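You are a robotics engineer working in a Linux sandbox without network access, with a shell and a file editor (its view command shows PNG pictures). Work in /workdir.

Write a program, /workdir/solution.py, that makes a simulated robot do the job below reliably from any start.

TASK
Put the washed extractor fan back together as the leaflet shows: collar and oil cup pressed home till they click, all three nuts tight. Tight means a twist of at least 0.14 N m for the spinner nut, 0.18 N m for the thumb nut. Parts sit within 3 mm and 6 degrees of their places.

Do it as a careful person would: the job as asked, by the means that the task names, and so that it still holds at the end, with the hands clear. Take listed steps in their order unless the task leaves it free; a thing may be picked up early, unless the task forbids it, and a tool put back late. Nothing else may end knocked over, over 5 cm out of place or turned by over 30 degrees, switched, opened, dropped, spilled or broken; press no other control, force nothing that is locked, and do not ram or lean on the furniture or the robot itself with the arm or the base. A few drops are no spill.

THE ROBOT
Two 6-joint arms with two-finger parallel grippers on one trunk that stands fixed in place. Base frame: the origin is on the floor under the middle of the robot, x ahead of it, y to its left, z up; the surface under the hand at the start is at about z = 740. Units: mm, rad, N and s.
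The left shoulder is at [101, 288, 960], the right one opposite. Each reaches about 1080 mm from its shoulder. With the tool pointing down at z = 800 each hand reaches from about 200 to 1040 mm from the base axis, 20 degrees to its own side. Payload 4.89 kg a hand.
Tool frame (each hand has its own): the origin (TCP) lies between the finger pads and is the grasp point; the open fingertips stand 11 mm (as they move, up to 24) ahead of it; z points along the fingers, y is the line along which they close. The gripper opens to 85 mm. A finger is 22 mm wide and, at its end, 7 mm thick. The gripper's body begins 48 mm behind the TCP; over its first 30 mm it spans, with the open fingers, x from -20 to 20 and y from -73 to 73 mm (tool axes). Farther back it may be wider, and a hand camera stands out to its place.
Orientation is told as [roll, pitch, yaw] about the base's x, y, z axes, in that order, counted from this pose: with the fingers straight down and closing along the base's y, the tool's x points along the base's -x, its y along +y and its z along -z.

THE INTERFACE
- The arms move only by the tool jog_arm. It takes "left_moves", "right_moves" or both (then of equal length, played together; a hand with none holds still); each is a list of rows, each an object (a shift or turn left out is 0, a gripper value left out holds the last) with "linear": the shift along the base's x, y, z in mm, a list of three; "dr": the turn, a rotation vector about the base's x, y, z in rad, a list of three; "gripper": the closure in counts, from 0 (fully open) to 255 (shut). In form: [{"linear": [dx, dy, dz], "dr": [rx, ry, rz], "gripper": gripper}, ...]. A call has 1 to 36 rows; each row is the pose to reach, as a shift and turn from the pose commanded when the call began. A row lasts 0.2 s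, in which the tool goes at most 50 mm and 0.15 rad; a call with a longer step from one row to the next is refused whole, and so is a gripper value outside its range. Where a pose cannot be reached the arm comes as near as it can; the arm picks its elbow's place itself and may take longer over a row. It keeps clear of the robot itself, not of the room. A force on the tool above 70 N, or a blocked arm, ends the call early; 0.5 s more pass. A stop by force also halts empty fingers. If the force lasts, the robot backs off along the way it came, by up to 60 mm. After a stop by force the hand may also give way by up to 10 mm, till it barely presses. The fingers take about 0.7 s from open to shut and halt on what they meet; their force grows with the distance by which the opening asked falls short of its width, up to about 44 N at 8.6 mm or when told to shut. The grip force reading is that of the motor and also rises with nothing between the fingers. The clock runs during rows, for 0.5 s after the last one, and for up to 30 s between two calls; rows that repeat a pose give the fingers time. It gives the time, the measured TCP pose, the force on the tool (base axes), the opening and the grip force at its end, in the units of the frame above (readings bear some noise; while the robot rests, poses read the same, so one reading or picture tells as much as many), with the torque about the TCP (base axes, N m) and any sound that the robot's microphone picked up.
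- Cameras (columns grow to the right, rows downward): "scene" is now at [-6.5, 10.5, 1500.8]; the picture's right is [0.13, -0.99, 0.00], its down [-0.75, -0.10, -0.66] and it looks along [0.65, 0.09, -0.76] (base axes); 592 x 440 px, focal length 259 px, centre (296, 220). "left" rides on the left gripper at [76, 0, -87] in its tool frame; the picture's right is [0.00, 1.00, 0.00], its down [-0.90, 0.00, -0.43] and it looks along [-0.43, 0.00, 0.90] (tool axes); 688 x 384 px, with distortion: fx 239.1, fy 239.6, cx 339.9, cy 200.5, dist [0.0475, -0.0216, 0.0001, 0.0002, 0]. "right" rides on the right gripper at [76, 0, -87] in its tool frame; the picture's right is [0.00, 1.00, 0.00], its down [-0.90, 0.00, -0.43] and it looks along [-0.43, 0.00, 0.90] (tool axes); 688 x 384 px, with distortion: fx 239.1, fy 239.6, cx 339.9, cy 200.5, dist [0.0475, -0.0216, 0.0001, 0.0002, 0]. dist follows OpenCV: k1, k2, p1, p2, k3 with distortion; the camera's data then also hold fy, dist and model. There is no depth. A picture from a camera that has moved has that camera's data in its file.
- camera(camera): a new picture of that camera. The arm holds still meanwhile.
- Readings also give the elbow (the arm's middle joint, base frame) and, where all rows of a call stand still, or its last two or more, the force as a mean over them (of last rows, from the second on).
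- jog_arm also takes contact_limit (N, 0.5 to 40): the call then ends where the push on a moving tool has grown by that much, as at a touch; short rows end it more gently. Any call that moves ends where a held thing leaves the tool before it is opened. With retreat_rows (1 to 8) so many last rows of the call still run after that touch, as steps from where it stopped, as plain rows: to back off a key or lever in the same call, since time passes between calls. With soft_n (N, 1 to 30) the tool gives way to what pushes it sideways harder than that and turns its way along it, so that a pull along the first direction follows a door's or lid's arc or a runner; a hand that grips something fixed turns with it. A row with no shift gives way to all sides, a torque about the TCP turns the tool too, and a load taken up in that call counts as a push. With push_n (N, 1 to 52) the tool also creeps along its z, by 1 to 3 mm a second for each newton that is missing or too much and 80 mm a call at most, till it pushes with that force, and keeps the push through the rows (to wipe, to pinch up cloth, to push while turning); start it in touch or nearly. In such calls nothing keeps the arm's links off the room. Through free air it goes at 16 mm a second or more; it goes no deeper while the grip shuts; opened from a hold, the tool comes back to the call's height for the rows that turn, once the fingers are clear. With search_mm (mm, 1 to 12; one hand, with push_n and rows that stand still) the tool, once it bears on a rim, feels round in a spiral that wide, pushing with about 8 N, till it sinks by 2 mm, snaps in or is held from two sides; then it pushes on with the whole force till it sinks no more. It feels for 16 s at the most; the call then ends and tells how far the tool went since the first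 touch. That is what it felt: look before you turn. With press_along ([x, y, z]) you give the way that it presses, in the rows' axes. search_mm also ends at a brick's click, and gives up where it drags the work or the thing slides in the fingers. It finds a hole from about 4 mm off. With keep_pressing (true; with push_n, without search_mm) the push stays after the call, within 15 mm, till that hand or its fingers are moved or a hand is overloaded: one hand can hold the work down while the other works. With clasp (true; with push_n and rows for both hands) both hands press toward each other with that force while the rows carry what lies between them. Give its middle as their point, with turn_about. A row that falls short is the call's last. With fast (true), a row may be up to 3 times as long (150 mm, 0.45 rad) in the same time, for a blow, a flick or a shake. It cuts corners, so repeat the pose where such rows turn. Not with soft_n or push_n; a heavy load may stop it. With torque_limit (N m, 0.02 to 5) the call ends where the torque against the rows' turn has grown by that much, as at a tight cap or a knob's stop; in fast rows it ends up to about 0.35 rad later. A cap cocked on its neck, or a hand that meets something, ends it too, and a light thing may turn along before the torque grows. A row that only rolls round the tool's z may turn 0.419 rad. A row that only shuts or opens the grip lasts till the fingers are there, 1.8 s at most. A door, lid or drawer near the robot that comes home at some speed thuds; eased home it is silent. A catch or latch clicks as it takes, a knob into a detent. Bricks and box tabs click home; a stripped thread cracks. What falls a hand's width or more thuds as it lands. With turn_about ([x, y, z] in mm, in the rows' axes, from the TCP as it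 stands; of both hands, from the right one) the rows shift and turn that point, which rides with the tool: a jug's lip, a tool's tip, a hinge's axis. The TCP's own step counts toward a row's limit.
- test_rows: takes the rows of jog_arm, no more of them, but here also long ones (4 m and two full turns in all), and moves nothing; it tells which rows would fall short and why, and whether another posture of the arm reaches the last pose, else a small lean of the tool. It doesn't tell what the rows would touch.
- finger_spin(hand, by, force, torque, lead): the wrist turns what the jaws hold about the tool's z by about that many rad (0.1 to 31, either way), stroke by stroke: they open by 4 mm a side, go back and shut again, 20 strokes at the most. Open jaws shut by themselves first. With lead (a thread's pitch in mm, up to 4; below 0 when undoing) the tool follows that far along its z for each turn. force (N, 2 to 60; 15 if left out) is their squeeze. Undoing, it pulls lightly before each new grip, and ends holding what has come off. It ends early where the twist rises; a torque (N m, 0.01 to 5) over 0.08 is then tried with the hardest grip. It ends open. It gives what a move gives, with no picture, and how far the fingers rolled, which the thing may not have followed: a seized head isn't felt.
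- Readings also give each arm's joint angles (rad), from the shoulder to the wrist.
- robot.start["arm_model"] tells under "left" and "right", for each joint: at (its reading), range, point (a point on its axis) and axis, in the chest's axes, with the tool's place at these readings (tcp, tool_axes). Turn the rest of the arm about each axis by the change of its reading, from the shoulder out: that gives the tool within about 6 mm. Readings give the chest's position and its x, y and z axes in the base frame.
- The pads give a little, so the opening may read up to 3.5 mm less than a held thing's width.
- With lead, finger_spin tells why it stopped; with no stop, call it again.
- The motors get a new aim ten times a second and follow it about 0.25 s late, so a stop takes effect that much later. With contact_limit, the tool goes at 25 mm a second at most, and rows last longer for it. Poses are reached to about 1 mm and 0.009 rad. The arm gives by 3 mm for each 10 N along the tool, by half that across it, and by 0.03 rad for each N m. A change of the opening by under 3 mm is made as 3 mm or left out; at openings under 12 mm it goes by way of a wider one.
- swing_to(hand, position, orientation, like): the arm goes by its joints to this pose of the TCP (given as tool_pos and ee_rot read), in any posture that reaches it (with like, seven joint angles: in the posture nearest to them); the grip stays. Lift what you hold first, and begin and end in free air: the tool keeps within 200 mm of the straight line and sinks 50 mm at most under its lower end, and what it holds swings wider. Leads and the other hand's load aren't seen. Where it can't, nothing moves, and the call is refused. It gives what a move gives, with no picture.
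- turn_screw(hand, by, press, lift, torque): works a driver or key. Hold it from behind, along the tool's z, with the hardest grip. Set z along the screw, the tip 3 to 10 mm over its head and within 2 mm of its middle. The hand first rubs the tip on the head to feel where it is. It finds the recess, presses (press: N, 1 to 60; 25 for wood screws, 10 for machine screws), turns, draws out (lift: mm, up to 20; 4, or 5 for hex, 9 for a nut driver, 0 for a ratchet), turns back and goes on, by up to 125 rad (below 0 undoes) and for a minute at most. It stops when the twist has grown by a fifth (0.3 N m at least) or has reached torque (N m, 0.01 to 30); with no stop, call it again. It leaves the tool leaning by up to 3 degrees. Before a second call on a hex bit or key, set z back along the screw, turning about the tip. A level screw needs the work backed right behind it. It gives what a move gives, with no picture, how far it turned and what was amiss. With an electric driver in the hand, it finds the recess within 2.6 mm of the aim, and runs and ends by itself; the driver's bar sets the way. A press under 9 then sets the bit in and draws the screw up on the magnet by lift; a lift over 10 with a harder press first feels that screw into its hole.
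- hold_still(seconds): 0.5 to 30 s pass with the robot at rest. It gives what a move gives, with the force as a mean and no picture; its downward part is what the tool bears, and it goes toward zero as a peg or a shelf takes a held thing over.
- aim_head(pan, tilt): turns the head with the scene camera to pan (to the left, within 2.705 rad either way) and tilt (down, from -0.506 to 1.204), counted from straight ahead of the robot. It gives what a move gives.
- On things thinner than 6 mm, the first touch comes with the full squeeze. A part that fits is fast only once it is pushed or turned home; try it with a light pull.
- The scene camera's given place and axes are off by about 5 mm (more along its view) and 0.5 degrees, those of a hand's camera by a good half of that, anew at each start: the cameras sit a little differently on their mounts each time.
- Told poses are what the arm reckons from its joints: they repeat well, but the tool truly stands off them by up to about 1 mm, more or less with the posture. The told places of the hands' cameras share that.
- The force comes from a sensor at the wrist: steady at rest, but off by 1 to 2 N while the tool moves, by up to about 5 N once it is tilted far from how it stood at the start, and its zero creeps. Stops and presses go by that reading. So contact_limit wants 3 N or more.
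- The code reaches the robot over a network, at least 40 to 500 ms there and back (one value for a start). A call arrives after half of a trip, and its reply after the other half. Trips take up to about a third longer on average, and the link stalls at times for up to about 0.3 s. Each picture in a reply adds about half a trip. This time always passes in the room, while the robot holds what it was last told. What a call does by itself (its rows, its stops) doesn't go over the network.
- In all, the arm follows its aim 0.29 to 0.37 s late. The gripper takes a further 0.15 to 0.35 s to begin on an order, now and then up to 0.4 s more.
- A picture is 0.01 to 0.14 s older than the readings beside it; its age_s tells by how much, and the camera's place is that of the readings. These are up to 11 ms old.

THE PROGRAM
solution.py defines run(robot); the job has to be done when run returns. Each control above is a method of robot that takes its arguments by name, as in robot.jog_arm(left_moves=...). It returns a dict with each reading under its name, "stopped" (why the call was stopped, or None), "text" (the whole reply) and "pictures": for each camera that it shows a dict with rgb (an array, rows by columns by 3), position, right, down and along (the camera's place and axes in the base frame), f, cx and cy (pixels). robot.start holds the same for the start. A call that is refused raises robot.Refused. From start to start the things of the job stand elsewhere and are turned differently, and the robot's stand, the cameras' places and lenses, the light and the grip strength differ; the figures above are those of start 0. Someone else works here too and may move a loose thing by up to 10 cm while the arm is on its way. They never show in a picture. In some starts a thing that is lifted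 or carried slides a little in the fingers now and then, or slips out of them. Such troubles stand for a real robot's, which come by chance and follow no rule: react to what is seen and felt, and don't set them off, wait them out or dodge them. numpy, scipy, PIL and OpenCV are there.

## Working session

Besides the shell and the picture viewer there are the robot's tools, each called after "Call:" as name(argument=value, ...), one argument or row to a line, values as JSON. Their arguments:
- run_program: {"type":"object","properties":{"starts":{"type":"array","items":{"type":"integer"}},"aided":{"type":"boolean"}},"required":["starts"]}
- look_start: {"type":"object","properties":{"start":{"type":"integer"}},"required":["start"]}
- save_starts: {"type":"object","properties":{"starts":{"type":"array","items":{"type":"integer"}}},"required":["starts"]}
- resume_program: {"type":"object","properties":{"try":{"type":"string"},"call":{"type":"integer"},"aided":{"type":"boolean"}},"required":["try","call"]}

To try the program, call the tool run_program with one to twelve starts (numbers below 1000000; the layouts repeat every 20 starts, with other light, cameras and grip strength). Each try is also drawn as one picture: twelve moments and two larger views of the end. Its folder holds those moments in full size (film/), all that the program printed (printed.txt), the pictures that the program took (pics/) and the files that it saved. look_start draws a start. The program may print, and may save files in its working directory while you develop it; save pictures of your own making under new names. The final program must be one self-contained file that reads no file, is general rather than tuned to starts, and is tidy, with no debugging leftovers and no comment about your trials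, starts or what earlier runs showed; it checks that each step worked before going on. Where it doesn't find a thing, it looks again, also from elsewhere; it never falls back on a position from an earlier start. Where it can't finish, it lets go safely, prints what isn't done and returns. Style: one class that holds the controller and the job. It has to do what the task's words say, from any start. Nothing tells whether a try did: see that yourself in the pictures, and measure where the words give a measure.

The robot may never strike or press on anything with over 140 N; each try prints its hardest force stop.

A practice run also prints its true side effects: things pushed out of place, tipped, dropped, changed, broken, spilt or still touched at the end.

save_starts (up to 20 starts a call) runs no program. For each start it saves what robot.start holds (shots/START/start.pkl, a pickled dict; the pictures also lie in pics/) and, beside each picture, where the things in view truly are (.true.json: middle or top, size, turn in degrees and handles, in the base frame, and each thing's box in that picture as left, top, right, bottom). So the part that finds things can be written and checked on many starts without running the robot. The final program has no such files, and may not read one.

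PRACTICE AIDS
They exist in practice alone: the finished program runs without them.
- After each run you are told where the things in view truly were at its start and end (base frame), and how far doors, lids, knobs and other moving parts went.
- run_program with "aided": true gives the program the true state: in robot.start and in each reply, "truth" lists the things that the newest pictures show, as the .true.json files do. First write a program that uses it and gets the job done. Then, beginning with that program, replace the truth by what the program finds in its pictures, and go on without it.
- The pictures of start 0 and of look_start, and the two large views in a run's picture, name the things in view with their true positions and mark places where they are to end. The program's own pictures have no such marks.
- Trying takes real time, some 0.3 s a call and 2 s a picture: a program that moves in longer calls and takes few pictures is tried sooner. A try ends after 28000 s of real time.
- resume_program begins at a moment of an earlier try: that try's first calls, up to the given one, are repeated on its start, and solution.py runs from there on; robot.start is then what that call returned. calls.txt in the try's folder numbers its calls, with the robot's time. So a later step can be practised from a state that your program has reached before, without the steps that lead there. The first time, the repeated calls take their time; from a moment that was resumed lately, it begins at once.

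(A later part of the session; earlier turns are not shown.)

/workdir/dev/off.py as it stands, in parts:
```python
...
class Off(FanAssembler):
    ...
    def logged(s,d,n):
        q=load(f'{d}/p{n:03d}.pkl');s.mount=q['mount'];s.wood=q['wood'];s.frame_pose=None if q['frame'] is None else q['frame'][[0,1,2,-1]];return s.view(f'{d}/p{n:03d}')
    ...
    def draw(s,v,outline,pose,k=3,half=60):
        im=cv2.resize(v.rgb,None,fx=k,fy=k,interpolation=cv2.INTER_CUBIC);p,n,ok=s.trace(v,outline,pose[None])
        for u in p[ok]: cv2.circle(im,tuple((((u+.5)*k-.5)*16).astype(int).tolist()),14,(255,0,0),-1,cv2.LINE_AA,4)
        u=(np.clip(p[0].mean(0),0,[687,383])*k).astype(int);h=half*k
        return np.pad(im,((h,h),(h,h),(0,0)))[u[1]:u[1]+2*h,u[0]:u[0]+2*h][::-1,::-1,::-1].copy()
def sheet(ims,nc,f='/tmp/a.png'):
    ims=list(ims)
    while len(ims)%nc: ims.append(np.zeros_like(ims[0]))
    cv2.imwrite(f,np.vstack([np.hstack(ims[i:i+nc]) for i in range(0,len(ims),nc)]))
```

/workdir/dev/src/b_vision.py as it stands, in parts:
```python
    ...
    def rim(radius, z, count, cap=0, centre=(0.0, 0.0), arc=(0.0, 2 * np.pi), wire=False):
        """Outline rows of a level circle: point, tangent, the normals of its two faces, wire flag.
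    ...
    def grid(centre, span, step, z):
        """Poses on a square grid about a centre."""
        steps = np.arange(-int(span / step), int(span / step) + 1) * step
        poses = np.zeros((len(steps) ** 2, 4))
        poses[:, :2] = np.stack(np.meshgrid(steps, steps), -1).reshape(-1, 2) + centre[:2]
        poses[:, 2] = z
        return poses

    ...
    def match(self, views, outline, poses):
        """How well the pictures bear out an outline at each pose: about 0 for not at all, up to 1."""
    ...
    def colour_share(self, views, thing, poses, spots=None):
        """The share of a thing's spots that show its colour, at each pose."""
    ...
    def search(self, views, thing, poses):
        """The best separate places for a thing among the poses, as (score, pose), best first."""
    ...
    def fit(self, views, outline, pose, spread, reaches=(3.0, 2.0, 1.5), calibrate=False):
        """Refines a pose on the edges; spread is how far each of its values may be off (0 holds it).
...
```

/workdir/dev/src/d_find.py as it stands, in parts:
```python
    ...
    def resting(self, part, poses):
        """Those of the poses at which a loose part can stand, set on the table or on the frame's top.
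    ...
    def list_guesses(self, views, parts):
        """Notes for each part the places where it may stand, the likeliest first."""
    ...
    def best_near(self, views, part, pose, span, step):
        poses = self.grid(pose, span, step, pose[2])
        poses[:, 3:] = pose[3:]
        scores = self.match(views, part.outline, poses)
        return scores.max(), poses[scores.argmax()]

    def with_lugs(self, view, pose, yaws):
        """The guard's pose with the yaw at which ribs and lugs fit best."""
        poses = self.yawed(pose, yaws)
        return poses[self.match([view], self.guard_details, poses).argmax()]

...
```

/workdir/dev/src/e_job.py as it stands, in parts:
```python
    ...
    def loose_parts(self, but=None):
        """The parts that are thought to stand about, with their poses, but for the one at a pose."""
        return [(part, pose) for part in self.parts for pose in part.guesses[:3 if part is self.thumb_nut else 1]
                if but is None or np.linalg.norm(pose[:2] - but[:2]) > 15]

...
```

Call:
run_program(
  starts=[31,32,35,39,20,21,22,23,24,25],
  aided=true,
)

```text
start 31: the program ran to its end; ended at 1082 s after 379 calls; force stops 0; side effects: none; picture: runs/028_start31/film.png
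truly, at the start (base frame, mm): fan frame middle [583.0, -3.0, 785.0], turned -91.0 degrees; fan propeller middle [700.0, -327.0, 756.0], turned 99.0 degrees; fan guard middle [715.0, 295.0, 774.0], turned -164.0 degrees; shaft collar middle [417.0, -208.0, 746.0], turned -63.0 degrees; spinner nut middle [571.0, -266.0, 753.0], turned -10.0 degrees; oil cup middle [622.0, -192.0, 755.0], turned -21.0 degrees; thumb nut middle [421.0, 48.0, 750.0], turned -102.0 degrees; thumb nut middle [585.0, 137.0, 750.0], turned 92.0 degrees; brass nut middle [587.0, 510.0, 749.0], turned -90.0 degrees; brass nut middle [507.0, 510.0, 749.0], turned -90.0 degrees; chestnut dish middle [512.0, -490.0, 758.0], turned -50.0 degrees; lotus root dish middle [597.0, -490.0, 758.0], turned -170.0 degrees; leaflet middle [891.0, -60.0, 873.0], turned -90.0 degrees
truly, at the end (base frame, mm): fan frame middle [583.0, 27.0, 785.0], turned -91.0 degrees; fan propeller middle [580.0, 27.0, 802.0], turned 116.0 degrees; fan guard middle [584.0, 28.0, 834.0], turned -91.0 degrees; spinner nut middle [583.0, 27.0, 831.0], turned 5.0 degrees; oil cup middle [495.0, -58.0, 815.0], turned -19.0 degrees; thumb nut middle [672.0, -64.0, 815.0], turned 161.0 degrees; thumb nut middle [494.0, 119.0, 815.0], turned 176.0 degrees; chestnut dish middle [512.0, -490.0, 758.0], turned -50.0 degrees; omelette dish middle [512.0, -575.0, 758.0], turned 110.0 degrees; brass nut middle [507.0, 510.0, 749.0], turned -90.0 degrees; cross bar middle [547.0, 580.0, 748.0], turned 0.0 degrees; lotus root dish middle [597.0, -490.0, 758.0], turned -170.0 degrees; brass nut middle [587.0, 510.0, 749.0], turned -90.0 degrees; roe dish middle [597.0, -575.0, 758.0], turned -130.0 degrees; fish cake dish middle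 [512.0, -660.0, 758.0], turned 30.0 degrees; bean dish middle [597.0, -660.0, 758.0], turned -90.0 degrees
EVENT 62 129.7 None stopped in row 4 (right hand): the held thing left the tool; the commanded pose  [583.2, -3.0, 810.5]
EVENT 83 160.0 None stopped in row 5 (right hand): the held thing left the tool; the commanded pose  [583.3, -326.0, 882.4]
Mishap: stopped in row 5 (right hand): the held thing left the tool; the commanded pose is now the measured one.
EVENT 203 497.1 None stopped in row 6 (right hand): the held thing left the tool; the commanded pose  [495.5, -88.6, 854.4]
Mishap: the guard does not sit well in the fingers.

start 32: the program ran to its end; ended at 893 s after 245 calls; force stops 0; side effects: none; picture: runs/028_start32/film.png
truly, at the start (base frame, mm): fan frame middle [634.0, -3.0, 785.0], turned 6.0 degrees; fan propeller middle [680.0, -273.0, 756.0], turned -126.0 degrees; fan guard middle [658.0, 240.0, 774.0], turned -178.0 degrees; shaft collar middle [378.0, -81.0, 746.0], turned -178.0 degrees; spinner nut middle [429.0, -120.0, 753.0], turned -78.0 degrees; oil cup middle [427.0, -281.0, 755.0], turned -34.0 degrees; thumb nut middle [371.0, 259.0, 750.0], turned -94.0 degrees; thumb nut middle [325.0, 143.0, 750.0], turned 56.0 degrees; leaflet middle [899.0, -150.0, 873.0], turned -90.0 degrees; brass nut middle [507.0, 460.0, 749.0], turned -90.0 degrees; brass nut middle [587.0, 460.0, 749.0], turned -90.0 degrees; cross bar middle [547.0, 530.0, 748.0], turned 0.0 degrees; prawn dish middle [682.0, -540.0, 758.0], turned 70.0 degrees; lotus root dish middle [597.0, -540.0, 758.0], turned -170.0 degrees; radish round middle [422.0, 646.0, 757.0], turned -90.0 degrees; chestnut dish middle [512.0, -540.0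, 758.0], turned -50.0 degrees
truly, at the end (base frame, mm): fan frame middle [634.0, -3.0, 785.0], turned 6.0 degrees; fan propeller middle [635.0, -5.0, 802.0], turned -126.0 degrees; fan guard middle [633.0, -3.0, 834.0], turned -174.0 degrees; shaft collar middle [634.0, -3.0, 780.0], turned -178.0 degrees; spinner nut middle [634.0, -3.0, 831.0], turned -72.0 degrees; oil cup middle [729.0, -80.0, 815.0], turned -28.0 degrees; thumb nut middle [553.0, -101.0, 815.0], turned -108.0 degrees; thumb nut middle [714.0, 96.0, 815.0], turned 25.0 degrees; chestnut dish middle [512.0, -540.0, 758.0], turned -50.0 degrees; brass nut middle [507.0, 460.0, 749.0], turned -90.0 degrees; cross bar middle [547.0, 530.0, 748.0], turned 0.0 degrees; omelette dish middle [512.0, -625.0, 758.0], turned 110.0 degrees; lotus root dish middle [597.0, -540.0, 758.0], turned -170.0 degrees; brass nut middle [587.0, 460.0, 749.0], turned -90.0 degrees; radish round middle [422.0, 646.0, 757.0], turned -90.0 degrees; roe dish middle [597.0, -625.0, 758.0], turned -130.0 degrees
EVENT 60 131.4 None stopped in row 5 (right hand): the held thing left the tool; the commanded pose  [634.4, -3.5, 810.5]

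start 35: the program ran to its end; ended at 971 s after 243 calls; force stops 0; side effects: none; picture: runs/028_start35/film.png
truly, at the start (base frame, mm): fan frame middle [668.0, -78.0, 785.0], turned -7.0 degrees; fan propeller middle [761.0, -346.0, 756.0], turned -107.0 degrees; fan guard middle [817.0, 188.0, 774.0], turned 12.0 degrees; shaft collar middle [690.0, -490.0, 746.0], turned 62.0 degrees; spinner nut middle [572.0, -346.0, 753.0], turned 105.0 degrees; oil cup middle [495.0, -320.0, 755.0], turned -2.0 degrees; thumb nut middle [394.0, -8.0, 750.0], turned 51.0 degrees; thumb nut middle [599.0, 228.0, 750.0], turned -79.0 degrees; chestnut dish middle [612.0, -590.0, 758.0], turned -50.0 degrees; lotus root dish middle [697.0, -590.0, 758.0], turned -170.0 degrees; brass nut middle [607.0, 410.0, 749.0], turned -90.0 degrees; omelette dish middle [612.0, -675.0, 758.0], turned 110.0 degrees; prawn dish middle [782.0, -590.0, 758.0], turned 70.0 degrees
truly, at the end (base frame, mm): fan frame middle [668.0, -78.0, 785.0], turned -7.0 degrees; fan propeller middle [670.0, -79.0, 802.0], turned -107.0 degrees; fan guard middle [668.0, -78.0, 834.0], turned -7.0 degrees; spinner nut middle [668.0, -78.0, 831.0], turned 113.0 degrees; oil cup middle [744.0, -175.0, 815.0], turned -15.0 degrees; thumb nut middle [768.0, 0.0, 815.0], turned 21.0 degrees; thumb nut middle [568.0, -157.0, 815.0], turned -97.0 degrees; radish round middle [522.0, 596.0, 757.0], turned -90.0 degrees; chestnut dish middle [612.0, -590.0, 758.0], turned -50.0 degrees; small cutting board middle [522.0, 670.0, 743.0], turned -90.0 degrees; brass nut middle [607.0, 410.0, 749.0], turned -90.0 degrees; cross bar middle [647.0, 480.0, 748.0], turned 0.0 degrees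; omelette dish middle [612.0, -675.0, 758.0], turned 110.0 degrees; press tub middle [647.0, 670.0, 799.0], turned -90.0 degrees; lotus root dish middle [697.0, -590.0, 758.0], turned -170.0 degrees; brass nut middle [687.0, 410.0, 749.0], turned -90.0 degrees

start 39: the program ran to its end; ended at 900 s after 255 calls; force stops 0; side effects: none; picture: runs/028_start39/film.png
truly, at the start (base frame, mm): fan frame middle [449.0, -139.0, 785.0], turned 171.0 degrees; fan propeller middle [741.0, -334.0, 756.0], turned -90.0 degrees; fan guard middle [623.0, 184.0, 774.0], turned 173.0 degrees; shaft collar middle [634.0, -266.0, 746.0], turned 111.0 degrees; spinner nut middle [522.0, -410.0, 753.0], turned -155.0 degrees; oil cup middle [746.0, -184.0, 755.0], turned -82.0 degrees; thumb nut middle [471.0, 65.0, 750.0], turned -137.0 degrees; thumb nut middle [729.0, -110.0, 750.0], turned 149.0 degrees; chestnut dish middle [562.0, -590.0, 758.0], turned -50.0 degrees; lotus root dish middle [647.0, -590.0, 758.0], turned -170.0 degrees; omelette dish middle [562.0, -675.0, 758.0], turned 110.0 degrees; prawn dish middle [732.0, -590.0, 758.0], turned 70.0 degrees
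truly, at the end (base frame, mm): fan frame middle [448.0, -139.0, 785.0], turned 171.0 degrees; fan propeller middle [450.0, -139.0, 802.0], turned -90.0 degrees; fan guard middle [448.0, -139.0, 834.0], turned 171.0 degrees; spinner nut middle [448.0, -139.0, 831.0], turned -148.0 degrees; oil cup middle [376.0, -39.0, 815.0], turned -83.0 degrees; thumb nut middle [551.0, -65.0, 815.0], turned -168.0 degrees; thumb nut middle [344.0, -213.0, 815.0], turned 110.0 degrees; radish round middle [472.0, 596.0, 757.0], turned -90.0 degrees; chestnut dish middle [562.0, -590.0, 758.0], turned -50.0 degrees; cross bar middle [597.0, 480.0, 748.0], turned 0.0 degrees; brass nut middle [557.0, 410.0, 749.0], turned -90.0 degrees; small cutting board middle [472.0, 670.0, 743.0], turned -90.0 degrees; omelette dish middle [562.0, -675.0, 758.0], turned 110.0 degrees; lotus root dish middle [647.0, -590.0, 758.0], turned -170.0 degrees; press tub middle [597.0, 670.0, 799.0], turned -90.0 degrees; brass nut middle [637.0, 410.0, 749.0], turned -90.0 degrees
EVENT 58 128.6 None stopped in row 4 (right hand): the held thing left the tool; the commanded pose  [449.9, -139.1, 810.2]
EVENT 151 428.7 None stopped in row 6 (right hand): the held thing left the tool; the commanded pose  [376.4, -39.5, 854.0]

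start 20: the program ran to its end; ended at 966 s after 268 calls; force stops 0; side effects: none; picture: runs/028_start20/film.png
truly, at the start (base frame, mm): fan frame middle [647.0, 122.0, 785.0], turned -97.0 degrees; fan propeller middle [674.0, -232.0, 756.0], turned -38.0 degrees; fan guard middle [757.0, 420.0, 774.0], turned 107.0 degrees; shaft collar middle [673.0, -85.0, 746.0], turned 141.0 degrees; spinner nut middle [546.0, -89.0, 753.0], turned 32.0 degrees; oil cup middle [434.0, 109.0, 755.0], turned 35.0 degrees; thumb nut middle [480.0, 244.0, 750.0], turned 180.0 degrees; thumb nut middle [409.0, 314.0, 750.0], turned 56.0 degrees; brass nut middle [507.0, 610.0, 749.0], turned -90.0 degrees; brass nut middle [587.0, 610.0, 749.0], turned -90.0 degrees; cross bar middle [547.0, 680.0, 748.0], turned 0.0 degrees; leaflet middle [893.0, 54.0, 873.0], turned -89.0 degrees; lotus root dish middle [597.0, -390.0, 758.0], turned -170.0 degrees; chestnut dish middle [512.0, -390.0, 758.0], turned -50.0 degrees; prawn dish middle [682.0, -390.0, 758.0], turned 70.0 degrees
truly, at the end (base frame, mm): fan frame middle [645.0, 122.0, 785.0], turned -97.0 degrees; fan propeller middle [647.0, 124.0, 802.0], turned -43.0 degrees; fan guard middle [644.0, 123.0, 834.0], turned 83.0 degrees; shaft collar middle [645.0, 122.0, 780.0], turned 141.0 degrees; spinner nut middle [645.0, 122.0, 831.0], turned 39.0 degrees; oil cup middle [548.0, 46.0, 815.0], turned 36.0 degrees; thumb nut middle [566.0, 223.0, 815.0], turned 171.0 degrees; thumb nut middle [723.0, 22.0, 815.0], turned 25.0 degrees; fish cake dish middle [512.0, -560.0, 758.0], turned 30.0 degrees; omelette dish middle [512.0, -475.0, 758.0], turned 110.0 degrees; brass nut middle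 [507.0, 610.0, 749.0], turned -90.0 degrees; bean dish middle [597.0, -560.0, 758.0], turned -90.0 degrees; roe dish middle [597.0, -475.0, 758.0], turned -130.0 degrees; chestnut dish middle [512.0, -390.0, 758.0], turned -50.0 degrees; brass nut middle [587.0, 610.0, 749.0], turned -90.0 degrees; lotus root dish middle [597.0, -390.0, 758.0], turned -170.0 degrees
EVENT 58 134.0 None stopped in row 3 (right hand): the held thing left the tool; the commanded pose  [647.2, 120.9, 818.8]

start 21: the program ran to its end; ended at 958 s after 248 calls; force stops 0; side effects: none; picture: runs/028_start21/film.png
truly, at the start (base frame, mm): fan frame middle [643.0, -15.0, 785.0], turned 6.0 degrees; fan propeller middle [656.0, -327.0, 756.0], turned -46.0 degrees; fan guard middle [782.0, 283.0, 774.0], turned -115.0 degrees; shaft collar middle [450.0, -23.0, 746.0], turned -99.0 degrees; spinner nut middle [488.0, -94.0, 753.0], turned -165.0 degrees; oil cup middle [488.0, -196.0, 755.0], turned 113.0 degrees; thumb nut middle [440.0, 83.0, 750.0], turned 13.0 degrees; thumb nut middle [407.0, 166.0, 750.0], turned -52.0 degrees; brass nut middle [587.0, 510.0, 749.0], turned -90.0 degrees; brass nut middle [507.0, 510.0, 749.0], turned -90.0 degrees; cross bar middle [547.0, 580.0, 748.0], turned 0.0 degrees; leaflet middle [885.0, -125.0, 873.0], turned -88.0 degrees
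truly, at the end (base frame, mm): fan frame middle [641.0, -15.0, 785.0], turned 6.0 degrees; fan propeller middle [644.0, -14.0, 802.0], turned -46.0 degrees; fan guard middle [641.0, -15.0, 834.0], turned -174.0 degrees; shaft collar middle [641.0, -15.0, 780.0], turned -100.0 degrees; spinner nut middle [641.0, -15.0, 831.0], turned -158.0 degrees; oil cup middle [736.0, -94.0, 815.0], turned 112.0 degrees; thumb nut middle [560.0, -113.0, 815.0], turned -6.0 degrees; thumb nut middle [722.0, 83.0, 815.0], turned -74.0 degrees; chestnut dish middle [512.0, -490.0, 758.0], turned -50.0 degrees; omelette dish middle [512.0, -575.0, 758.0], turned 110.0 degrees; brass nut middle [507.0, 510.0, 749.0], turned -90.0 degrees; cross bar middle [547.0, 580.0, 748.0], turned 0.0 degrees; lotus root dish middle [597.0, -490.0, 758.0], turned -170.0 degrees; brass nut middle [587.0, 510.0, 749.0], turned -90.0 degrees; roe dish middle [597.0, -575.0, 758.0], turned -130.0 degrees; fish cake dish middle [512.0, -660.0, 758.0], turned 30.0 degrees

start 22: the program ran to its end; ended at 909 s after 251 calls; force stops 0; side effects: none; picture: runs/028_start22/film.png
truly, at the start (base frame, mm): fan frame middle [596.0, 95.0, 785.0], turned -85.0 degrees; fan propeller middle [663.0, -196.0, 756.0], turned -33.0 degrees; fan guard middle [719.0, 361.0, 774.0], turned -83.0 degrees; shaft collar middle [758.0, -29.0, 746.0], turned -107.0 degrees; spinner nut middle [426.0, 89.0, 753.0], turned -75.0 degrees; oil cup middle [404.0, -274.0, 755.0], turned -36.0 degrees; thumb nut middle [464.0, 290.0, 750.0], turned 90.0 degrees; thumb nut middle [362.0, 75.0, 750.0], turned 41.0 degrees; brass nut middle [507.0, 560.0, 749.0], turned -90.0 degrees; brass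 nut middle [587.0, 560.0, 749.0], turned -90.0 degrees; cross bar middle [547.0, 630.0, 748.0], turned 0.0 degrees; leaflet middle [891.0, -10.0, 873.0], turned -90.0 degrees
truly, at the end (base frame, mm): fan frame middle [595.0, 95.0, 785.0], turned -85.0 degrees; fan propeller middle [597.0, 97.0, 802.0], turned -38.0 degrees; fan guard middle [596.0, 95.0, 834.0], turned -85.0 degrees; spinner nut middle [595.0, 95.0, 831.0], turned -68.0 degrees; oil cup middle [517.0, 1.0, 815.0], turned -36.0 degrees; thumb nut middle [498.0, 176.0, 815.0], turned 76.0 degrees; thumb nut middle [693.0, 14.0, 815.0], turned 17.0 degrees; omelette dish middle [512.0, -525.0, 758.0], turned 110.0 degrees; brass nut middle [507.0, 560.0, 749.0], turned -90.0 degrees; chestnut dish middle [512.0, -440.0, 758.0], turned -50.0 degrees; fish cake dish middle [512.0, -610.0, 758.0], turned 30.0 degrees; roe dish middle [597.0, -525.0, 758.0], turned -130.0 degrees; brass nut middle [587.0, 560.0, 749.0], turned -90.0 degrees; lotus root dish middle [597.0, -440.0, 758.0], turned -170.0 degrees; cross bar middle [547.0, 630.0, 748.0], turned 0.0 degrees; bean dish middle [597.0, -610.0, 758.0], turned -90.0 degrees

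start 23: the program ran to its end; ended at 2441 s after 1168 calls; force stops 0; side effects: none; picture: runs/028_start23/film.png
truly, at the start (base frame, mm): fan frame middle [635.0, 54.0, 785.0], turned -80.0 degrees; fan propeller middle [603.0, -262.0, 756.0], turned -29.0 degrees; fan guard middle [751.0, 409.0, 774.0], turned 74.0 degrees; shaft collar middle [428.0, 38.0, 746.0], turned -123.0 degrees; spinner nut middle [429.0, -258.0, 753.0], turned -85.0 degrees; oil cup middle [422.0, 107.0, 755.0], turned -148.0 degrees; thumb nut middle [327.0, 113.0, 750.0], turned 16.0 degrees; thumb nut middle [390.0, 281.0, 750.0], turned 69.0 degrees; leaflet middle [891.0, -13.0, 873.0], turned -87.0 degrees; chestnut dish middle [512.0, -440.0, 758.0], turned -50.0 degrees; lotus root dish middle [597.0, -440.0, 758.0], turned -170.0 degrees; brass nut middle [587.0, 560.0, 749.0], turned -90.0 degrees; brass nut middle [507.0, 560.0, 749.0], turned -90.0 degrees; prawn dish middle [682.0, -440.0, 758.0], turned 70.0 degrees
truly, at the end (base frame, mm): fan frame middle [635.0, 54.0, 785.0], turned -80.0 degrees; fan propeller middle [636.0, 56.0, 802.0], turned -29.0 degrees; fan guard middle [751.0, 409.0, 774.0], turned 74.0 degrees; spinner nut middle [493.0, -193.0, 753.0], turned -86.0 degrees; oil cup middle [422.0, 107.0, 755.0], turned -148.0 degrees; thumb nut middle [327.0, 113.0, 750.0], turned 16.0 degrees; thumb nut middle [390.0, 281.0, 750.0], turned 69.0 degrees; omelette dish middle [512.0, -525.0, 758.0], turned 110.0 degrees; brass nut middle [507.0, 560.0, 749.0], turned -90.0 degrees; chestnut dish middle [512.0, -440.0, 758.0], turned -50.0 degrees; fish cake dish middle [512.0, -610.0, 758.0], turned 30.0 degrees; roe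 dish middle [597.0, -525.0, 758.0], turned -130.0 degrees; brass nut middle [587.0, 560.0, 749.0], turned -90.0 degrees; lotus root dish middle [597.0, -440.0, 758.0], turned -170.0 degrees; bean dish middle [597.0, -610.0, 758.0], turned -90.0 degrees; cross bar middle [547.0, 630.0, 748.0], turned 0.0 degrees
Mishap: the spinner nut could not be picked up.
Mishap: the spinner nut could not be picked up.
Mishap: the spinner nut could not be picked up.
Mishap: the spinner nut could not be picked up.
Mishap: the spinner nut could not be picked up.
Stopped: the spinner nut could not be put on. Not done: spinner nut, oil cup, guard, thumb nut, thumb nut

start 24: the program ran to its end; ended at 984 s after 281 calls; force stops 0; side effects: none; picture: runs/028_start24/film.png
truly, at the start (base frame, mm): fan frame middle [730.0, 57.0, 785.0], turned -83.0 degrees; fan propeller middle [779.0, -290.0, 756.0], turned -93.0 degrees; fan guard middle [699.0, 351.0, 774.0], turned 167.0 degrees; shaft collar middle [613.0, -116.0, 746.0], turned -80.0 degrees; spinner nut middle [580.0, -311.0, 753.0], turned 163.0 degrees; oil cup middle [785.0, -101.0, 755.0], turned 151.0 degrees; thumb nut middle [498.0, 348.0, 750.0], turned 154.0 degrees; thumb nut middle [506.0, 139.0, 750.0], turned -125.0 degrees; brass nut middle [607.0, 560.0, 749.0], turned -90.0 degrees; brass nut middle [687.0, 560.0, 749.0], turned -90.0 degrees
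truly, at the end (base frame, mm): fan frame middle [729.0, 58.0, 785.0], turned -83.0 degrees; fan propeller middle [732.0, 57.0, 802.0], turned -93.0 degrees; fan guard middle [729.0, 58.0, 834.0], turned 97.0 degrees; spinner nut middle [729.0, 58.0, 831.0], turned 170.0 degrees; oil cup middle [653.0, -39.0, 815.0], turned -148.0 degrees; thumb nut middle [629.0, 136.0, 815.0], turned 138.0 degrees; thumb nut middle [829.0, -21.0, 815.0], turned -155.0 degrees; omelette dish middle [612.0, -525.0, 758.0], turned 110.0 degrees; brass nut middle [607.0, 560.0, 749.0], turned -90.0 degrees; chestnut dish middle [612.0, -440.0, 758.0], turned -50.0 degrees; fish cake dish middle [612.0, -610.0, 758.0], turned 30.0 degrees; cross bar middle [647.0, 630.0, 748.0], turned 0.0 degrees; roe dish middle [697.0, -525.0, 758.0], turned -130.0 degrees; brass nut middle [687.0, 560.0, 749.0], turned -90.0 degrees; lotus root dish middle [697.0, -440.0, 758.0], turned -170.0 degrees; radish round middle [522.0, 746.0, 757.0], turned -90.0 degrees
EVENT 181 493.4 None stopped in row 4 (left hand): the held thing left the tool; the commanded pose i [700.3, 351.2, 909.7]
Mishap: stopped in row 4 (left hand): the held thing left the tool; the commanded pose is now the measured one.

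start 25: the program ran to its end; ended at 961 s after 248 calls; force stops 0; side effects: none; picture: runs/028_start25/film.png
truly, at the start (base frame, mm): fan frame middle [775.0, 76.0, 785.0], turned 1.0 degrees; fan propeller middle [774.0, -189.0, 756.0], turned 112.0 degrees; fan guard middle [742.0, 368.0, 774.0], turned 80.0 degrees; shaft collar middle [616.0, 187.0, 746.0], turned -54.0 degrees; spinner nut middle [635.0, -261.0, 753.0], turned 31.0 degrees; oil cup middle [641.0, -84.0, 755.0], turned -108.0 degrees; thumb nut middle [626.0, 60.0, 750.0], turned -77.0 degrees; thumb nut middle [509.0, 238.0, 750.0], turned 48.0 degrees; brass nut middle [657.0, 560.0, 749.0], turned -90.0 degrees; brass nut middle [737.0, 560.0, 749.0], turned -90.0 degrees; cross bar middle [697.0, 630.0, 748.0], turned 0.0 degrees; chestnut dish middle [662.0, -440.0, 758.0], turned -50.0 degrees; lotus root dish middle [747.0, -440.0, 758.0], turned -170.0 degrees; prawn dish middle [832.0, -440.0, 758.0], turned 70.0 degrees; omelette dish middle [662.0, -525.0, 758.0], turned 110.0 degrees
truly, at the end (base frame, mm): fan frame middle [775.0, 76.0, 785.0], turned 1.0 degrees; fan propeller middle [772.0, 76.0, 802.0], turned 111.0 degrees; fan guard middle [775.0, 77.0, 834.0], turned 1.0 degrees; shaft collar middle [775.0, 76.0, 780.0], turned -53.0 degrees; spinner nut middle [775.0, 76.0, 831.0], turned 38.0 degrees; oil cup middle [863.0, -9.0, 815.0], turned -123.0 degrees; thumb nut middle [686.0, -15.0, 815.0], turned -122.0 degrees; thumb nut middle [863.0, 168.0, 815.0], turned 16.0 degrees; omelette dish middle [662.0, -525.0, 758.0], turned 110.0 degrees; brass nut middle [657.0, 560.0, 749.0], turned -90.0 degrees; chestnut dish middle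 [662.0, -440.0, 758.0], turned -50.0 degrees; fish cake dish middle [662.0, -610.0, 758.0], turned 30.0 degrees; radish round middle [572.0, 746.0, 757.0], turned -90.0 degrees; cross bar middle [697.0, 630.0, 748.0], turned 0.0 degrees; roe dish middle [747.0, -525.0, 758.0], turned -130.0 degrees; lotus root dish middle [747.0, -440.0, 758.0], turned -170.0 degrees
```

```bash
cd /workdir/runs; grep -n "spinner" 028_start23/log.txt | cut -c1-200 | head -24; echo; sed -n '/install r (oil cup)/,/install . (guard)/p' 028_start31/log.txt | cut -c1-210
```

```text
4:   #28 p10 t54 list_guesses r () -> None collar[[428.0, 40.0], [328.0, 115.0], [392.0, 282.0]] propeller[[602.0, -265.0]] spinner nut[[430.0, -255.0]] oil cup[[422.0, 108.0]] guard[[752.0, 410.0]] t
48:   #97 p24 t185 refine r (view spinner nut) -> [ 429.4 -256.6  740.     0. ] s 0.67 fr 0.38 in [  -0.7   -1.5 -169.7] err [0.4 1.4 0. ] yaw 85.0 tilt 0
49:   #97 p24 t185 spot r (spinner nut) -> (spinner nut [ 429.4 -256.6  740.     0. ])  TRUTH [([429.0, -258.0, 753.0], 0)]
50:   #98 p24 t185 grip_plan r (spinner nut) -> (0.00 0.00) 
52:   #101 p25 t195 refine r (view spinner nut) -> None 
53:   #101 p25 t195 take r (spinner nut) -> False 
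55:   #113 p29 t214 spot r (spinner nut) -> (spinner nut None)  TRUTH [([493.0, -193.0, 753.0], 0)]
56:   #128 p35 t238 list_guesses r () -> None spinner nut[]
57:   #142 p39 t270 list_guesses r () -> None spinner nut[]
58:   #154 p43 t299 list_guesses r () -> None spinner nut[]
59:   #172 p49 t336 list_guesses r () -> None spinner nut[]
60:   #186 p53 t367 list_guesses r () -> None spinner nut[]
61:   #198 p57 t395 list_guesses r () -> None spinner nut[]
62:   #216 p63 t432 list_guesses r () -> None spinner nut[]
63:   #230 p67 t463 list_guesses r () -> None spinner nut[]
64:   #242 p71 t492 list_guesses r () -> None spinner nut[]
65:   #260 p77 t529 list_guesses r () -> None spinner nut[]
66:   #274 p81 t560 list_guesses r () -> None spinner nut[]
67:   #286 p85 t589 list_guesses r () -> None spinner nut[]
68:   #286 p85 fetch (spinner nut [0. 0.]) RAISED the spinner nut could not be picked up
69:   #288 p85 t600 recover r (spinner nut) -> None 
71:   #300 p88 t616 seen_on l (spinner nut) -> None  TRUTH [([493.0, -193.0, 753.0], 0)]
73:   #315 p92 t635 spot l (spinner nut) -> (spinner nut None)  TRUTH [([493.0, -193.0, 753.0], 0)]
74:   #331 p98 t664 list_guesses r () -> None spinner nut[]

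   #206 p49 t501 install r (oil cup) -> None 
   #211 p50 t509 measure_frame l (left) -> None [583.3  -2.3 740.  269. ] err [0.3 0.7]
   #214 p51 t514 refine l (view guard) -> [715.1 295.1 740.   15.8] s 0.92 fr 0.46 in [   1.     1.6 -170.3] err [0.1 0.1 0. ] yaw -0.2 tilt 0
   #214 p51 t514 spot l (guard) -> (guard [715.1 295.1 740.   15.8])  TRUTH [([715.0, 295.0, 774.0], 0)]
   #215 p51 t514 grip_plan l (guard) -> (-1.29 0.00) 
      #217 jog_arm t522 {'contact_limit': 6} [714.8, 294.8, 841.5] [0.007, -0.004, -1.299] F [0.3, -1.1, 0.3] w 62.4 None None 
   #218 p52 t522 refine l (view guard) -> [715.  294.9 740.   15.9] s 0.87 fr 0.00 in [  -0.1   -0.6 -101.6] err [-0.  -0.1  0. ] yaw -0.1 tilt 0
      #219 jog_arm t524 {'contact_limit': 6} [714.9, 294.6, 818.2] [-0.002, 0.007, -1.29] F [-0.4, -1.4, -0.7] w 62.4 None None 
   #220 p53 t524 refine l (view guard) -> [714.9 294.9 740.   16.2] s 0.71 fr 0.00 in [  1.   -0.2 -78.2] err [-0.1 -0.1  0. ] yaw 0.2 tilt 0
   #222 p53 t527 take l (guard) -> True 
   #223 p53 t527 fetch l (guard) -> None 
      #227 jog_arm t535 {'contact_limit': 8} [582.9, -3.1, 901.4] [0.0, -0.003, -0.023] F [0.3, -1.2, -0.7] w 44.0 None None 
   #228 p54 t535 refine l (view guard) -> [580.7  -3.1 823.2  92.4] s 0.32 fr 0.66 in [ -2.3  -0.4 -77.8] err [-1.3 -0.1  5.2] yaw 0.4 tilt 0
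   #230 p55 t536 refine l (view guard) -> None 
   #230 p55 line_up (guard [583.3  -2.3 800.  269. ]) RAISED the guard does not sit well in the fingers
      #235 jog_arm t547 {'contact_limit': 4} [715.8, 294.8, 828.1] [0.002, 0.005, -1.292] F [-0.9, -1.2, 1.6] w 44.0 stopped in row 5 (left hand): touch None 
   #237 p55 t550 set_down l (guard) -> None 
   #237 p55 t550 recover l (guard) -> None 
   #257 p62 t583 find_frame r () -> (view view view view view view) 
   #262 p63 t597 measure_frame r (right) -> None [585.6  27.9 740.  269.5] err [1.6 0.9]
   #266 p65 t601 seen_on r (guard) -> None  TRUTH [([717.0, 296.0, 774.0], 0)]
   #274 p66 t611 measure_frame l (left) -> None [584.5  26.9 740.  269.6] err [ 0.5 -0.1]
   #277 p67 t616 refine l (view guard) -> [717.1 296.2 740.   20.3] s 0.91 fr 0.59 in [   1.8    2.1 -169.8] err [0.1 0.2 0. ] yaw 0.3 tilt 0
   #277 p67 t616 spot l (guard) -> (guard [717.1 296.2 740.   20.3])  TRUTH [([717.0, 296.0, 774.0], 0)]
   #278 p67 t616 grip_plan l (guard) -> (-1.22 0.00) 
      #280 jog_arm t624 {'contact_limit': 6} [716.8, 295.6, 841.5] [0.002, -0.002, -1.215] F [0.3, -0.9, -0.4] w 62.0 None None 
   #281 p68 t624 refine l (view guard) -> [716.8 296.1 740.   20.3] s 0.87 fr 0.11 in [  -0.2   -0.2 -101.6] err [-0.2  0.1  0. ] yaw 0.3 tilt 0
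      #282 jog_arm t626 {'contact_limit': 6} [717.1, 295.9, 817.8] [-0.005, 0.008, -1.215] F [-0.5, -0.9, 0.0] w 62.0 None None 
   #283 p69 t626 refine l (view guard) -> [717.  296.3 740.   20.4] s 0.73 fr 0.00 in [  0.8   0.1 -77.6] err [-0.   0.3  0. ] yaw 0.4 tilt 0
   #285 p69 t629 take l (guard) -> True 
   #286 p69 t629 fetch l (guard) -> None 
      #290 jog_arm t637 {'contact_limit': 8} [585.3, 26.4, 901.7] [0.002, 0.003, -0.012] F [0.5, -1.5, -0.5] w 43.6 None None 
   #291 p70 t637 refine l (view guard) -> [583.6  26.2 824.1  84.8] s 0.45 fr 0.61 in [ -1.3  -0.6 -77.9] err [-0.4  0.2  4.1] yaw 0.8 tilt 0
   #293 p71 t638 refine l (view guard) -> [584.1  26.2 823.3  89.7] s 0.49 fr 0.55 in [ -1.9  -0.7 -77.8] err [-1.9  0.2  3.3] yaw 0.7 tilt 0
   #295 p72 t639 refine l (view guard) -> [584.4  26.9 823.6  89.8] s 0.53 fr 0.54 in [ -1.9  -0.2 -77.8] err [-1.6 -0.1  4.6] yaw 0.8 tilt 1
   #295 p72 t639 line_up l (guard) -> None 
      #296 jog_arm t644 {'contact_limit': 4} [585.9, 27.4, 881.1] [0.004, -0.004, 0.075] F [-0.4, -1.1, -0.7] w 43.6 stopped in row 18 (left hand): touch None 
   #296 p72 t644 lower l (guard) -> None foot 63.0
   #300 p73 t648 seen_on l (guard) -> [584.5  26.9 801.    0. ]  TRUTH [([585.0, 27.0, 834.0], 0)]
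   #300 p73 t648 install l (guard) -> None 
```

```bash
cd /workdir/runs; for r in 027_start3{0,3,4,6,7,8} 028_start{31,32,35,39,20,21,22,24,25}; do echo -n "${r#*start}: "; python - $r <<'E'
import sys,re
L=open(sys.argv[1]+'/log.txt').read().split('\n');on=False;out=[]
for l in L:
    if ' fetch ' in l and '->' in l: on=True;first=True
    if 'line_up' in l: on=False
    m=re.search(r'refine . \(view (.*)\) ->.* s ([\d.]+) .* in \[(.*?)\] err \[(.*?)\] yaw (\S+) tilt (\d+)',l)
    if on and m and first:
        first=False;e=[float(x) for x in m[4].split()];i=[float(x) for x in m[3].split()]
        out.append('%s(%.1f,%.1f,%.1f|t%s)'%(m[1][:3],*e,m[6]))
print(' '.join(out))
E
done
```

```text
30: col(1.8,0.1,-0.1|t1) pro(0.4,3.7,0.9|t0) spi(-0.7,1.4,0.8|t1) oil(1.0,1.2,0.2|t0) gua(0.6,0.7,1.8|t1) thu(1.0,0.9,0.1|t1) thu(0.8,0.9,-0.3|t1)
33: col(-0.3,-1.2,-0.1|t0) pro(-4.2,-1.2,1.5|t0) spi(-2.3,-1.4,-0.4|t0) oil(-1.2,-0.7,-0.7|t0) gua(-0.3,0.7,0.4|t0) thu(-0.6,0.3,-0.0|t1) thu(-0.5,0.5,0.1|t1) thu(-1.4,-1.5,-0.4|t0)
34: col(0.4,0.7,0.1|t0) pro(1.1,2.3,0.9|t0) spi(-1.1,1.2,0.3|t0) oil(-1.0,1.3,0.6|t1) gua(1.0,-0.9,0.3|t0) thu(0.7,-0.4,-0.4|t0) thu(0.5,-0.8,-0.3|t0)
36: col(-0.0,1.4,0.3|t1) pro(-1.1,-1.6,0.9|t1) spi(-1.6,1.4,-0.2|t0) oil(-1.1,1.1,0.2|t0) gua(-2.3,-0.7,4.3|t0) thu(-0.5,1.8,-0.2|t0) thu(0.5,0.5,-0.8|t0)
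37: col(0.8,1.4,-0.1|t1) pro(0.2,-1.2,1.0|t0) spi(-1.0,1.6,-0.4|t0) oil(-0.6,0.9,0.3|t0) gua(-0.6,-0.6,1.0|t1) thu(-1.3,-0.8,0.3|t1) thu(-0.8,-0.9,0.2|t1)
38: col(0.1,1.3,-0.1|t0) pro(-0.6,4.5,1.3|t1) spi(-1.3,1.5,0.1|t0) oil(-0.9,1.5,0.0|t0) gua(0.8,-0.2,1.9|t0) thu(0.0,1.1,0.0|t1) thu(0.4,0.8,-0.2|t0)
31: col(1.2,0.8,0.6|t1) pro(2.8,1.9,0.9|t0) spi(0.1,1.3,0.5|t0) oil(0.2,1.1,-0.0|t0) gua(-1.3,-0.1,5.2|t0) gua(-0.4,0.2,4.1|t0) thu(3.2,0.0,-2.7|t1) thu(0.6,0.4,0.2|t0)
32: col(1.9,-0.4,0.5|t1) pro(-0.9,1.3,1.1|t0) spi(-0.3,-0.9,0.9|t0) oil(1.5,-0.8,-0.3|t0) gua(0.1,0.4,0.2|t0) thu(0.5,0.2,0.7|t1) thu(1.0,1.3,-0.1|t1)
35: col(2.1,0.8,-0.8|t0) pro(-1.1,2.2,1.4|t0) spi(0.8,0.6,1.0|t0) oil(1.9,0.8,-0.2|t0) gua(0.9,-0.3,1.0|t0) thu(-0.3,0.8,0.4|t0) thu(0.2,0.1,-0.1|t1)
39: col(1.8,-0.4,0.1|t1) pro(-1.7,0.2,0.6|t0) spi(0.5,-0.1,0.6|t0) oil(1.1,-0.3,0.4|t0) gua(-0.0,0.6,4.5|t1) thu(2.4,0.4,-1.6|t0) thu(-0.2,0.1,1.0|t1)
20: col(-1.2,-0.9,0.4|t1) pro(-3.0,-2.5,0.4|t1) spi(-1.0,-1.3,-1.1|t0) oil(-1.6,-1.2,-0.2|t0) gua(0.4,-0.8,1.4|t0) thu(-0.1,-0.6,0.1|t0) thu(-0.5,-0.6,0.4|t1)
21: col(0.3,-1.3,0.1|t0) pro(-3.3,-3.1,1.3|t0) spi(1.0,0.0,-2.8|t0) oil(-0.6,-0.8,0.2|t0) gua(-0.6,-0.6,1.8|t0) thu(-1.1,-0.1,-0.3|t0) thu(0.4,0.3,-0.7|t2)
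22: col(1.7,-1.4,0.9|t0) pro(-0.5,-2.9,0.7|t0) spi(0.6,-0.8,0.6|t1) oil(2.0,-0.6,-0.1|t1) gua(-0.2,-0.7,0.7|t0) thu(0.3,-0.2,-0.4|t1) thu(0.8,0.1,-0.1|t1)
24: col(0.8,0.3,-0.9|t0) pro(-4.4,0.7,1.6|t0) spi(-0.8,0.8,0.4|t0) oil(-0.3,0.8,-0.2|t0) gua(1.6,-0.9,0.7|t0) thu(1.1,0.1,0.1|t1) thu(0.6,-0.7,-0.7|t1)
25: col(1.6,0.6,0.3|t1) pro(3.4,1.3,0.2|t0) spi(-0.4,0.8,0.7|t0) oil(1.1,0.3,-0.6|t0) gua(0.5,0.3,1.5|t0) thu(-0.0,0.4,0.6|t1) thu(2.6,0.8,-2.4|t0)
```

```bash
cd /workdir/dev; cat > /tmp/t.py <<'E'
import sys;sys.path.insert(0,'/workdir/dev')
from off import *
d='/workdir/runs/028_start23'
o=Off()
V0=[o.logged(d,n) for n in (1,2,3,4)];o.logged(d,10);o.list_guesses(V0,o.parts);o.first_views=V0;o.first_places=o.loose_parts()
c=np.array([493.,-193,740,0]);G=o.grid(c,5,1.25,740);ims=[]
print('first share',o.colour_share(V0,o.spinner,c[None]),'resting',len(o.resting(o.spinner,G)),len(G))
for n in (27,28,29,30,31,32,33,34,35):
    v=o.logged(d,n);print(n,o.colour_share([v],o.spinner,G).max(),o.match([v],o.spinner.outline,G).max(),o.search([v],o.spinner,G)[:1])
for v in V0: ims.append(o.draw(v,np.vstack([o.spinner.outline,o.rim(7,24,10),o.rim(11,23,14)]),c,k=4,half=45))
sheet(ims,4)
E
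python /tmp/t.py
```

```text
first share [0.52] resting 0 81
27 1.0 0.44368183579055737 [(np.float64(0.28554654608806646), array([ 490.5, -195.5,  740. ,    0. ]))]
28 1.0 0.6300689820920073 [(np.float64(0.598565532987407), array([ 494.25, -193.  ,  740.  ,    0.  ]))]
29 1.0 0.6513501468224532 [(np.float64(0.6513501468224532), array([ 493., -193.,  740.,    0.]))]
30 1.0 0.5084006507124395 [(np.float64(0.3304604229630856), array([ 494.25, -193.  ,  740.  ,    0.  ]))]
31 1.0 0.4803625679138675 [(np.float64(0.40830818272678737), array([ 493.  , -194.25,  740.  ,    0.  ]))]
32 1.0 0.5873799101025832 [(np.float64(0.5286419190923248), array([ 494.25, -193.  ,  740.  ,    0.  ]))]
33 1.0 0.7715519716521335 [(np.float64(0.7715519716521335), array([ 494.25, -191.75,  740.  ,    0.  ]))]
34 0.0 0.0 []
35 0.0 0.0 []
```

```bash
cd /workdir/dev; cat > /tmp/t.py <<'E'
import sys;sys.path.insert(0,'/workdir/dev')
from off import *
import re
# guard in hand with z free
for r in ['027_start3%d'%i for i in (0,3,4,6,7,8)]+['028_start%d'%i for i in (31,32,35,39,20,21,22,24,25)]:
    d='/workdir/runs/'+r;o=Off();out=[]
    for m in re.finditer(r'p(\d+) t\d+ refine . \(view guard\) -> \[(.*?)\]',open(d+'/log.txt').read()):
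        p=np.array(m[2].split(),float);p[3]=np.radians(p[3])
        if p[2]<800: continue
        v=o.logged(d,int(m[1]));t=[t for t in v.truth if t['name']=='fan guard'][0]
        p[:2]=v.tcp[:2]
        g=o.guard
        q=max((o.best_near([v],g,p+[0,0,dz,0],6.0,0.6) for dz in (-6,-3,0,3)),key=lambda a:a[0])[1]
        q=o.with_lugs(v,q,q[3]+np.radians(np.arange(-20,20.1,0.5)));ol=np.vstack([g.outline,o.guard_details])
        q=o.fit([v],ol,q,[3,3,3,0.03])
        out.append('(%.1f %.1f %.1f s%.2f)'%(*(q[:2]-t['centre'][:2]),q[2]-t['foot_top_z'][0],o.match([v],ol,q[None])[0]))
    print(r,*out)
E
python /tmp/t.py &
cat > /tmp/t2.py <<'E'
import sys;sys.path.insert(0,'/workdir/dev')
from off import *
rng=np.random.default_rng(0)
for r in ['027_start3%d'%i for i in (0,3,4,6,7,8)]+['028_start%d'%i for i in (31,32,35,39,20,21,22,23,24,25)]:
    d='/workdir/runs/'+r;o=Off()
    V=[o.logged(d,n) for n in (1,2,3,4)];o.logged(d,10)
    T={(t['name'],tuple(np.round(t['centre']))):t for v in V for t in v.truth}.values()
    P=np.c_[rng.uniform(280,850,600),rng.uniform(-430,430,600),np.full(600,740.),np.zeros(600)]
    for t in T: P=P[np.linalg.norm(P[:,:2]-t['centre'][:2],axis=1)>max(t['size'][:2])/2+45]
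    G=np.vstack([o.grid(p,2.5,2.5,740) for p in P]);out=[]
    for p in (o.collar,o.spinner,o.cup,o.thumb_nut,o.guard,o.propeller):
        sh=o.colour_share(V,p,G);k=sh>0.2;s=np.zeros(len(G));s[k]=sh[k]*o.match(V,p.outline,G[k]);s=s.reshape(-1,9).max(1)
        out.append('%s %.2f/%.2f'%(p.name[:3],np.percentile(s,99),s.max()))
    print(r,len(P),*out)
E
python /tmp/t2.py > /tmp/o2.txt; wait; cat /tmp/o2.txt
```

```text
027_start30 (0.5 0.7 2.5 s0.84) (0.4 0.6 1.8 s0.82) (0.3 0.4 1.5 s0.83)
027_start33 (-0.5 0.7 0.8 s0.82) (-0.4 0.8 0.7 s0.82) (-0.1 0.3 1.5 s0.81) (0.7 0.5 2.3 s0.81)
027_start34 (0.3 -0.5 1.9 s0.82) (0.5 -0.4 1.9 s0.75) (0.1 -1.0 2.2 s0.83) (0.3 -1.1 0.9 s0.80)
027_start36 (-0.3 -0.3 1.0 s0.82) (0.7 -0.1 1.7 s0.79) (-0.2 0.0 0.2 s0.82) (0.5 -0.1 1.5 s0.85)
027_start37 (-2.0 -0.6 2.5 s0.78) (-0.9 -0.3 1.2 s0.74)
027_start38 (0.7 -0.2 2.2 s0.78) (0.8 -0.4 1.8 s0.80) (0.7 0.3 2.7 s0.80)
028_start31 (0.1 -0.1 0.4 s0.82) (0.9 0.2 1.7 s0.79) (-0.6 0.4 1.4 s0.81) (0.1 -0.0 2.0 s0.83)
028_start32 (0.1 0.4 1.1 s0.79) (0.9 0.6 1.4 s0.78) (-0.3 0.4 2.6 s0.79) (-0.1 0.5 0.9 s0.80)
028_start35 (0.1 0.0 1.9 s0.82) (-0.8 0.0 2.6 s0.81) (-0.7 0.3 2.2 s0.82)
028_start39 (1.1 -0.6 2.5 s0.82) (0.9 -0.3 1.9 s0.79) (1.4 -0.3 1.9 s0.80) (0.8 -0.6 1.1 s0.79)
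028_start20 (0.3 -0.8 2.1 s0.82) (0.3 -0.7 2.1 s0.82) (0.5 -1.0 0.9 s0.79) (-0.3 -0.1 1.7 s0.81)
028_start21 (-0.8 -0.6 2.3 s0.78)
028_start22 (-0.5 -0.6 1.2 s0.78) (-0.4 -0.6 1.1 s0.78) (0.4 -0.6 0.9 s0.80) (0.0 -0.7 0.9 s0.80)
028_start24 (1.1 -0.8 1.7 s0.81) (0.5 -0.7 1.9 s0.81) (0.0 -0.5 2.6 s0.82) (-0.0 0.3 1.8 s0.82)
028_start25 (0.5 0.3 1.4 s0.81) (0.4 0.2 1.2 s0.80)
027_start30 265 col 0.05/0.06 spi 0.11/0.12 oil 0.00/0.00 thu 0.05/0.07 gua 0.16/0.20 pro 0.00/0.00
027_start33 320 col 0.04/0.05 spi 0.09/0.11 oil 0.00/0.00 thu 0.06/0.08 gua 0.07/0.12 pro 0.00/0.00
027_start34 319 col 0.00/0.00 spi 0.04/0.05 oil 0.00/0.00 thu 0.00/0.00 gua 0.03/0.03 pro 0.00/0.00
027_start36 401 col 0.04/0.06 spi 0.05/0.06 oil 0.00/0.00 thu 0.04/0.06 gua 0.05/0.08 pro 0.00/0.00
027_start37 265 col 0.03/0.04 spi 0.11/0.14 oil 0.00/0.00 thu 0.04/0.05 gua 0.15/0.19 pro 0.00/0.00
027_start38 252 col 0.06/0.13 spi 0.12/0.16 oil 0.00/0.00 thu 0.06/0.10 gua 0.12/0.16 pro 0.00/0.00
028_start31 252 col 0.05/0.06 spi 0.07/0.08 oil 0.00/0.00 thu 0.06/0.08 gua 0.10/0.15 pro 0.00/0.00
028_start32 270 col 0.02/0.04 spi 0.14/0.16 oil 0.00/0.00 thu 0.02/0.05 gua 0.18/0.19 pro 0.00/0.00
028_start35 312 col 0.02/0.04 spi 0.12/0.15 oil 0.00/0.00 thu 0.03/0.04 gua 0.13/0.16 pro 0.00/0.00
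028_start39 250 col 0.05/0.05 spi 0.13/0.27 oil 0.00/0.00 thu 0.05/0.06 gua 0.13/0.15 pro 0.00/0.00
028_start20 239 col 0.00/0.00 spi 0.03/0.04 oil 0.00/0.00 thu 0.00/0.00 gua 0.04/0.05 pro 0.00/0.00
028_start21 309 col 0.05/0.09 spi 0.07/0.10 oil 0.00/0.00 thu 0.09/0.10 gua 0.06/0.13 pro 0.00/0.00
028_start22 251 col 0.00/0.00 spi 0.07/0.12 oil 0.00/0.00 thu 0.00/0.00 gua 0.05/0.06 pro 0.00/0.00
028_start23 266 col 0.00/0.00 spi 0.06/0.07 oil 0.00/0.00 thu 0.00/0.00 gua 0.05/0.05 pro 0.00/0.00
028_start24 338 col 0.00/0.00 spi 0.02/0.05 oil 0.00/0.00 thu 0.00/0.00 gua 0.02/0.03 pro 0.00/0.00
028_start25 345 col 0.00/0.05 spi 0.08/0.09 oil 0.00/0.00 thu 0.00/0.05 gua 0.06/0.10 pro 0.00/0.00
```

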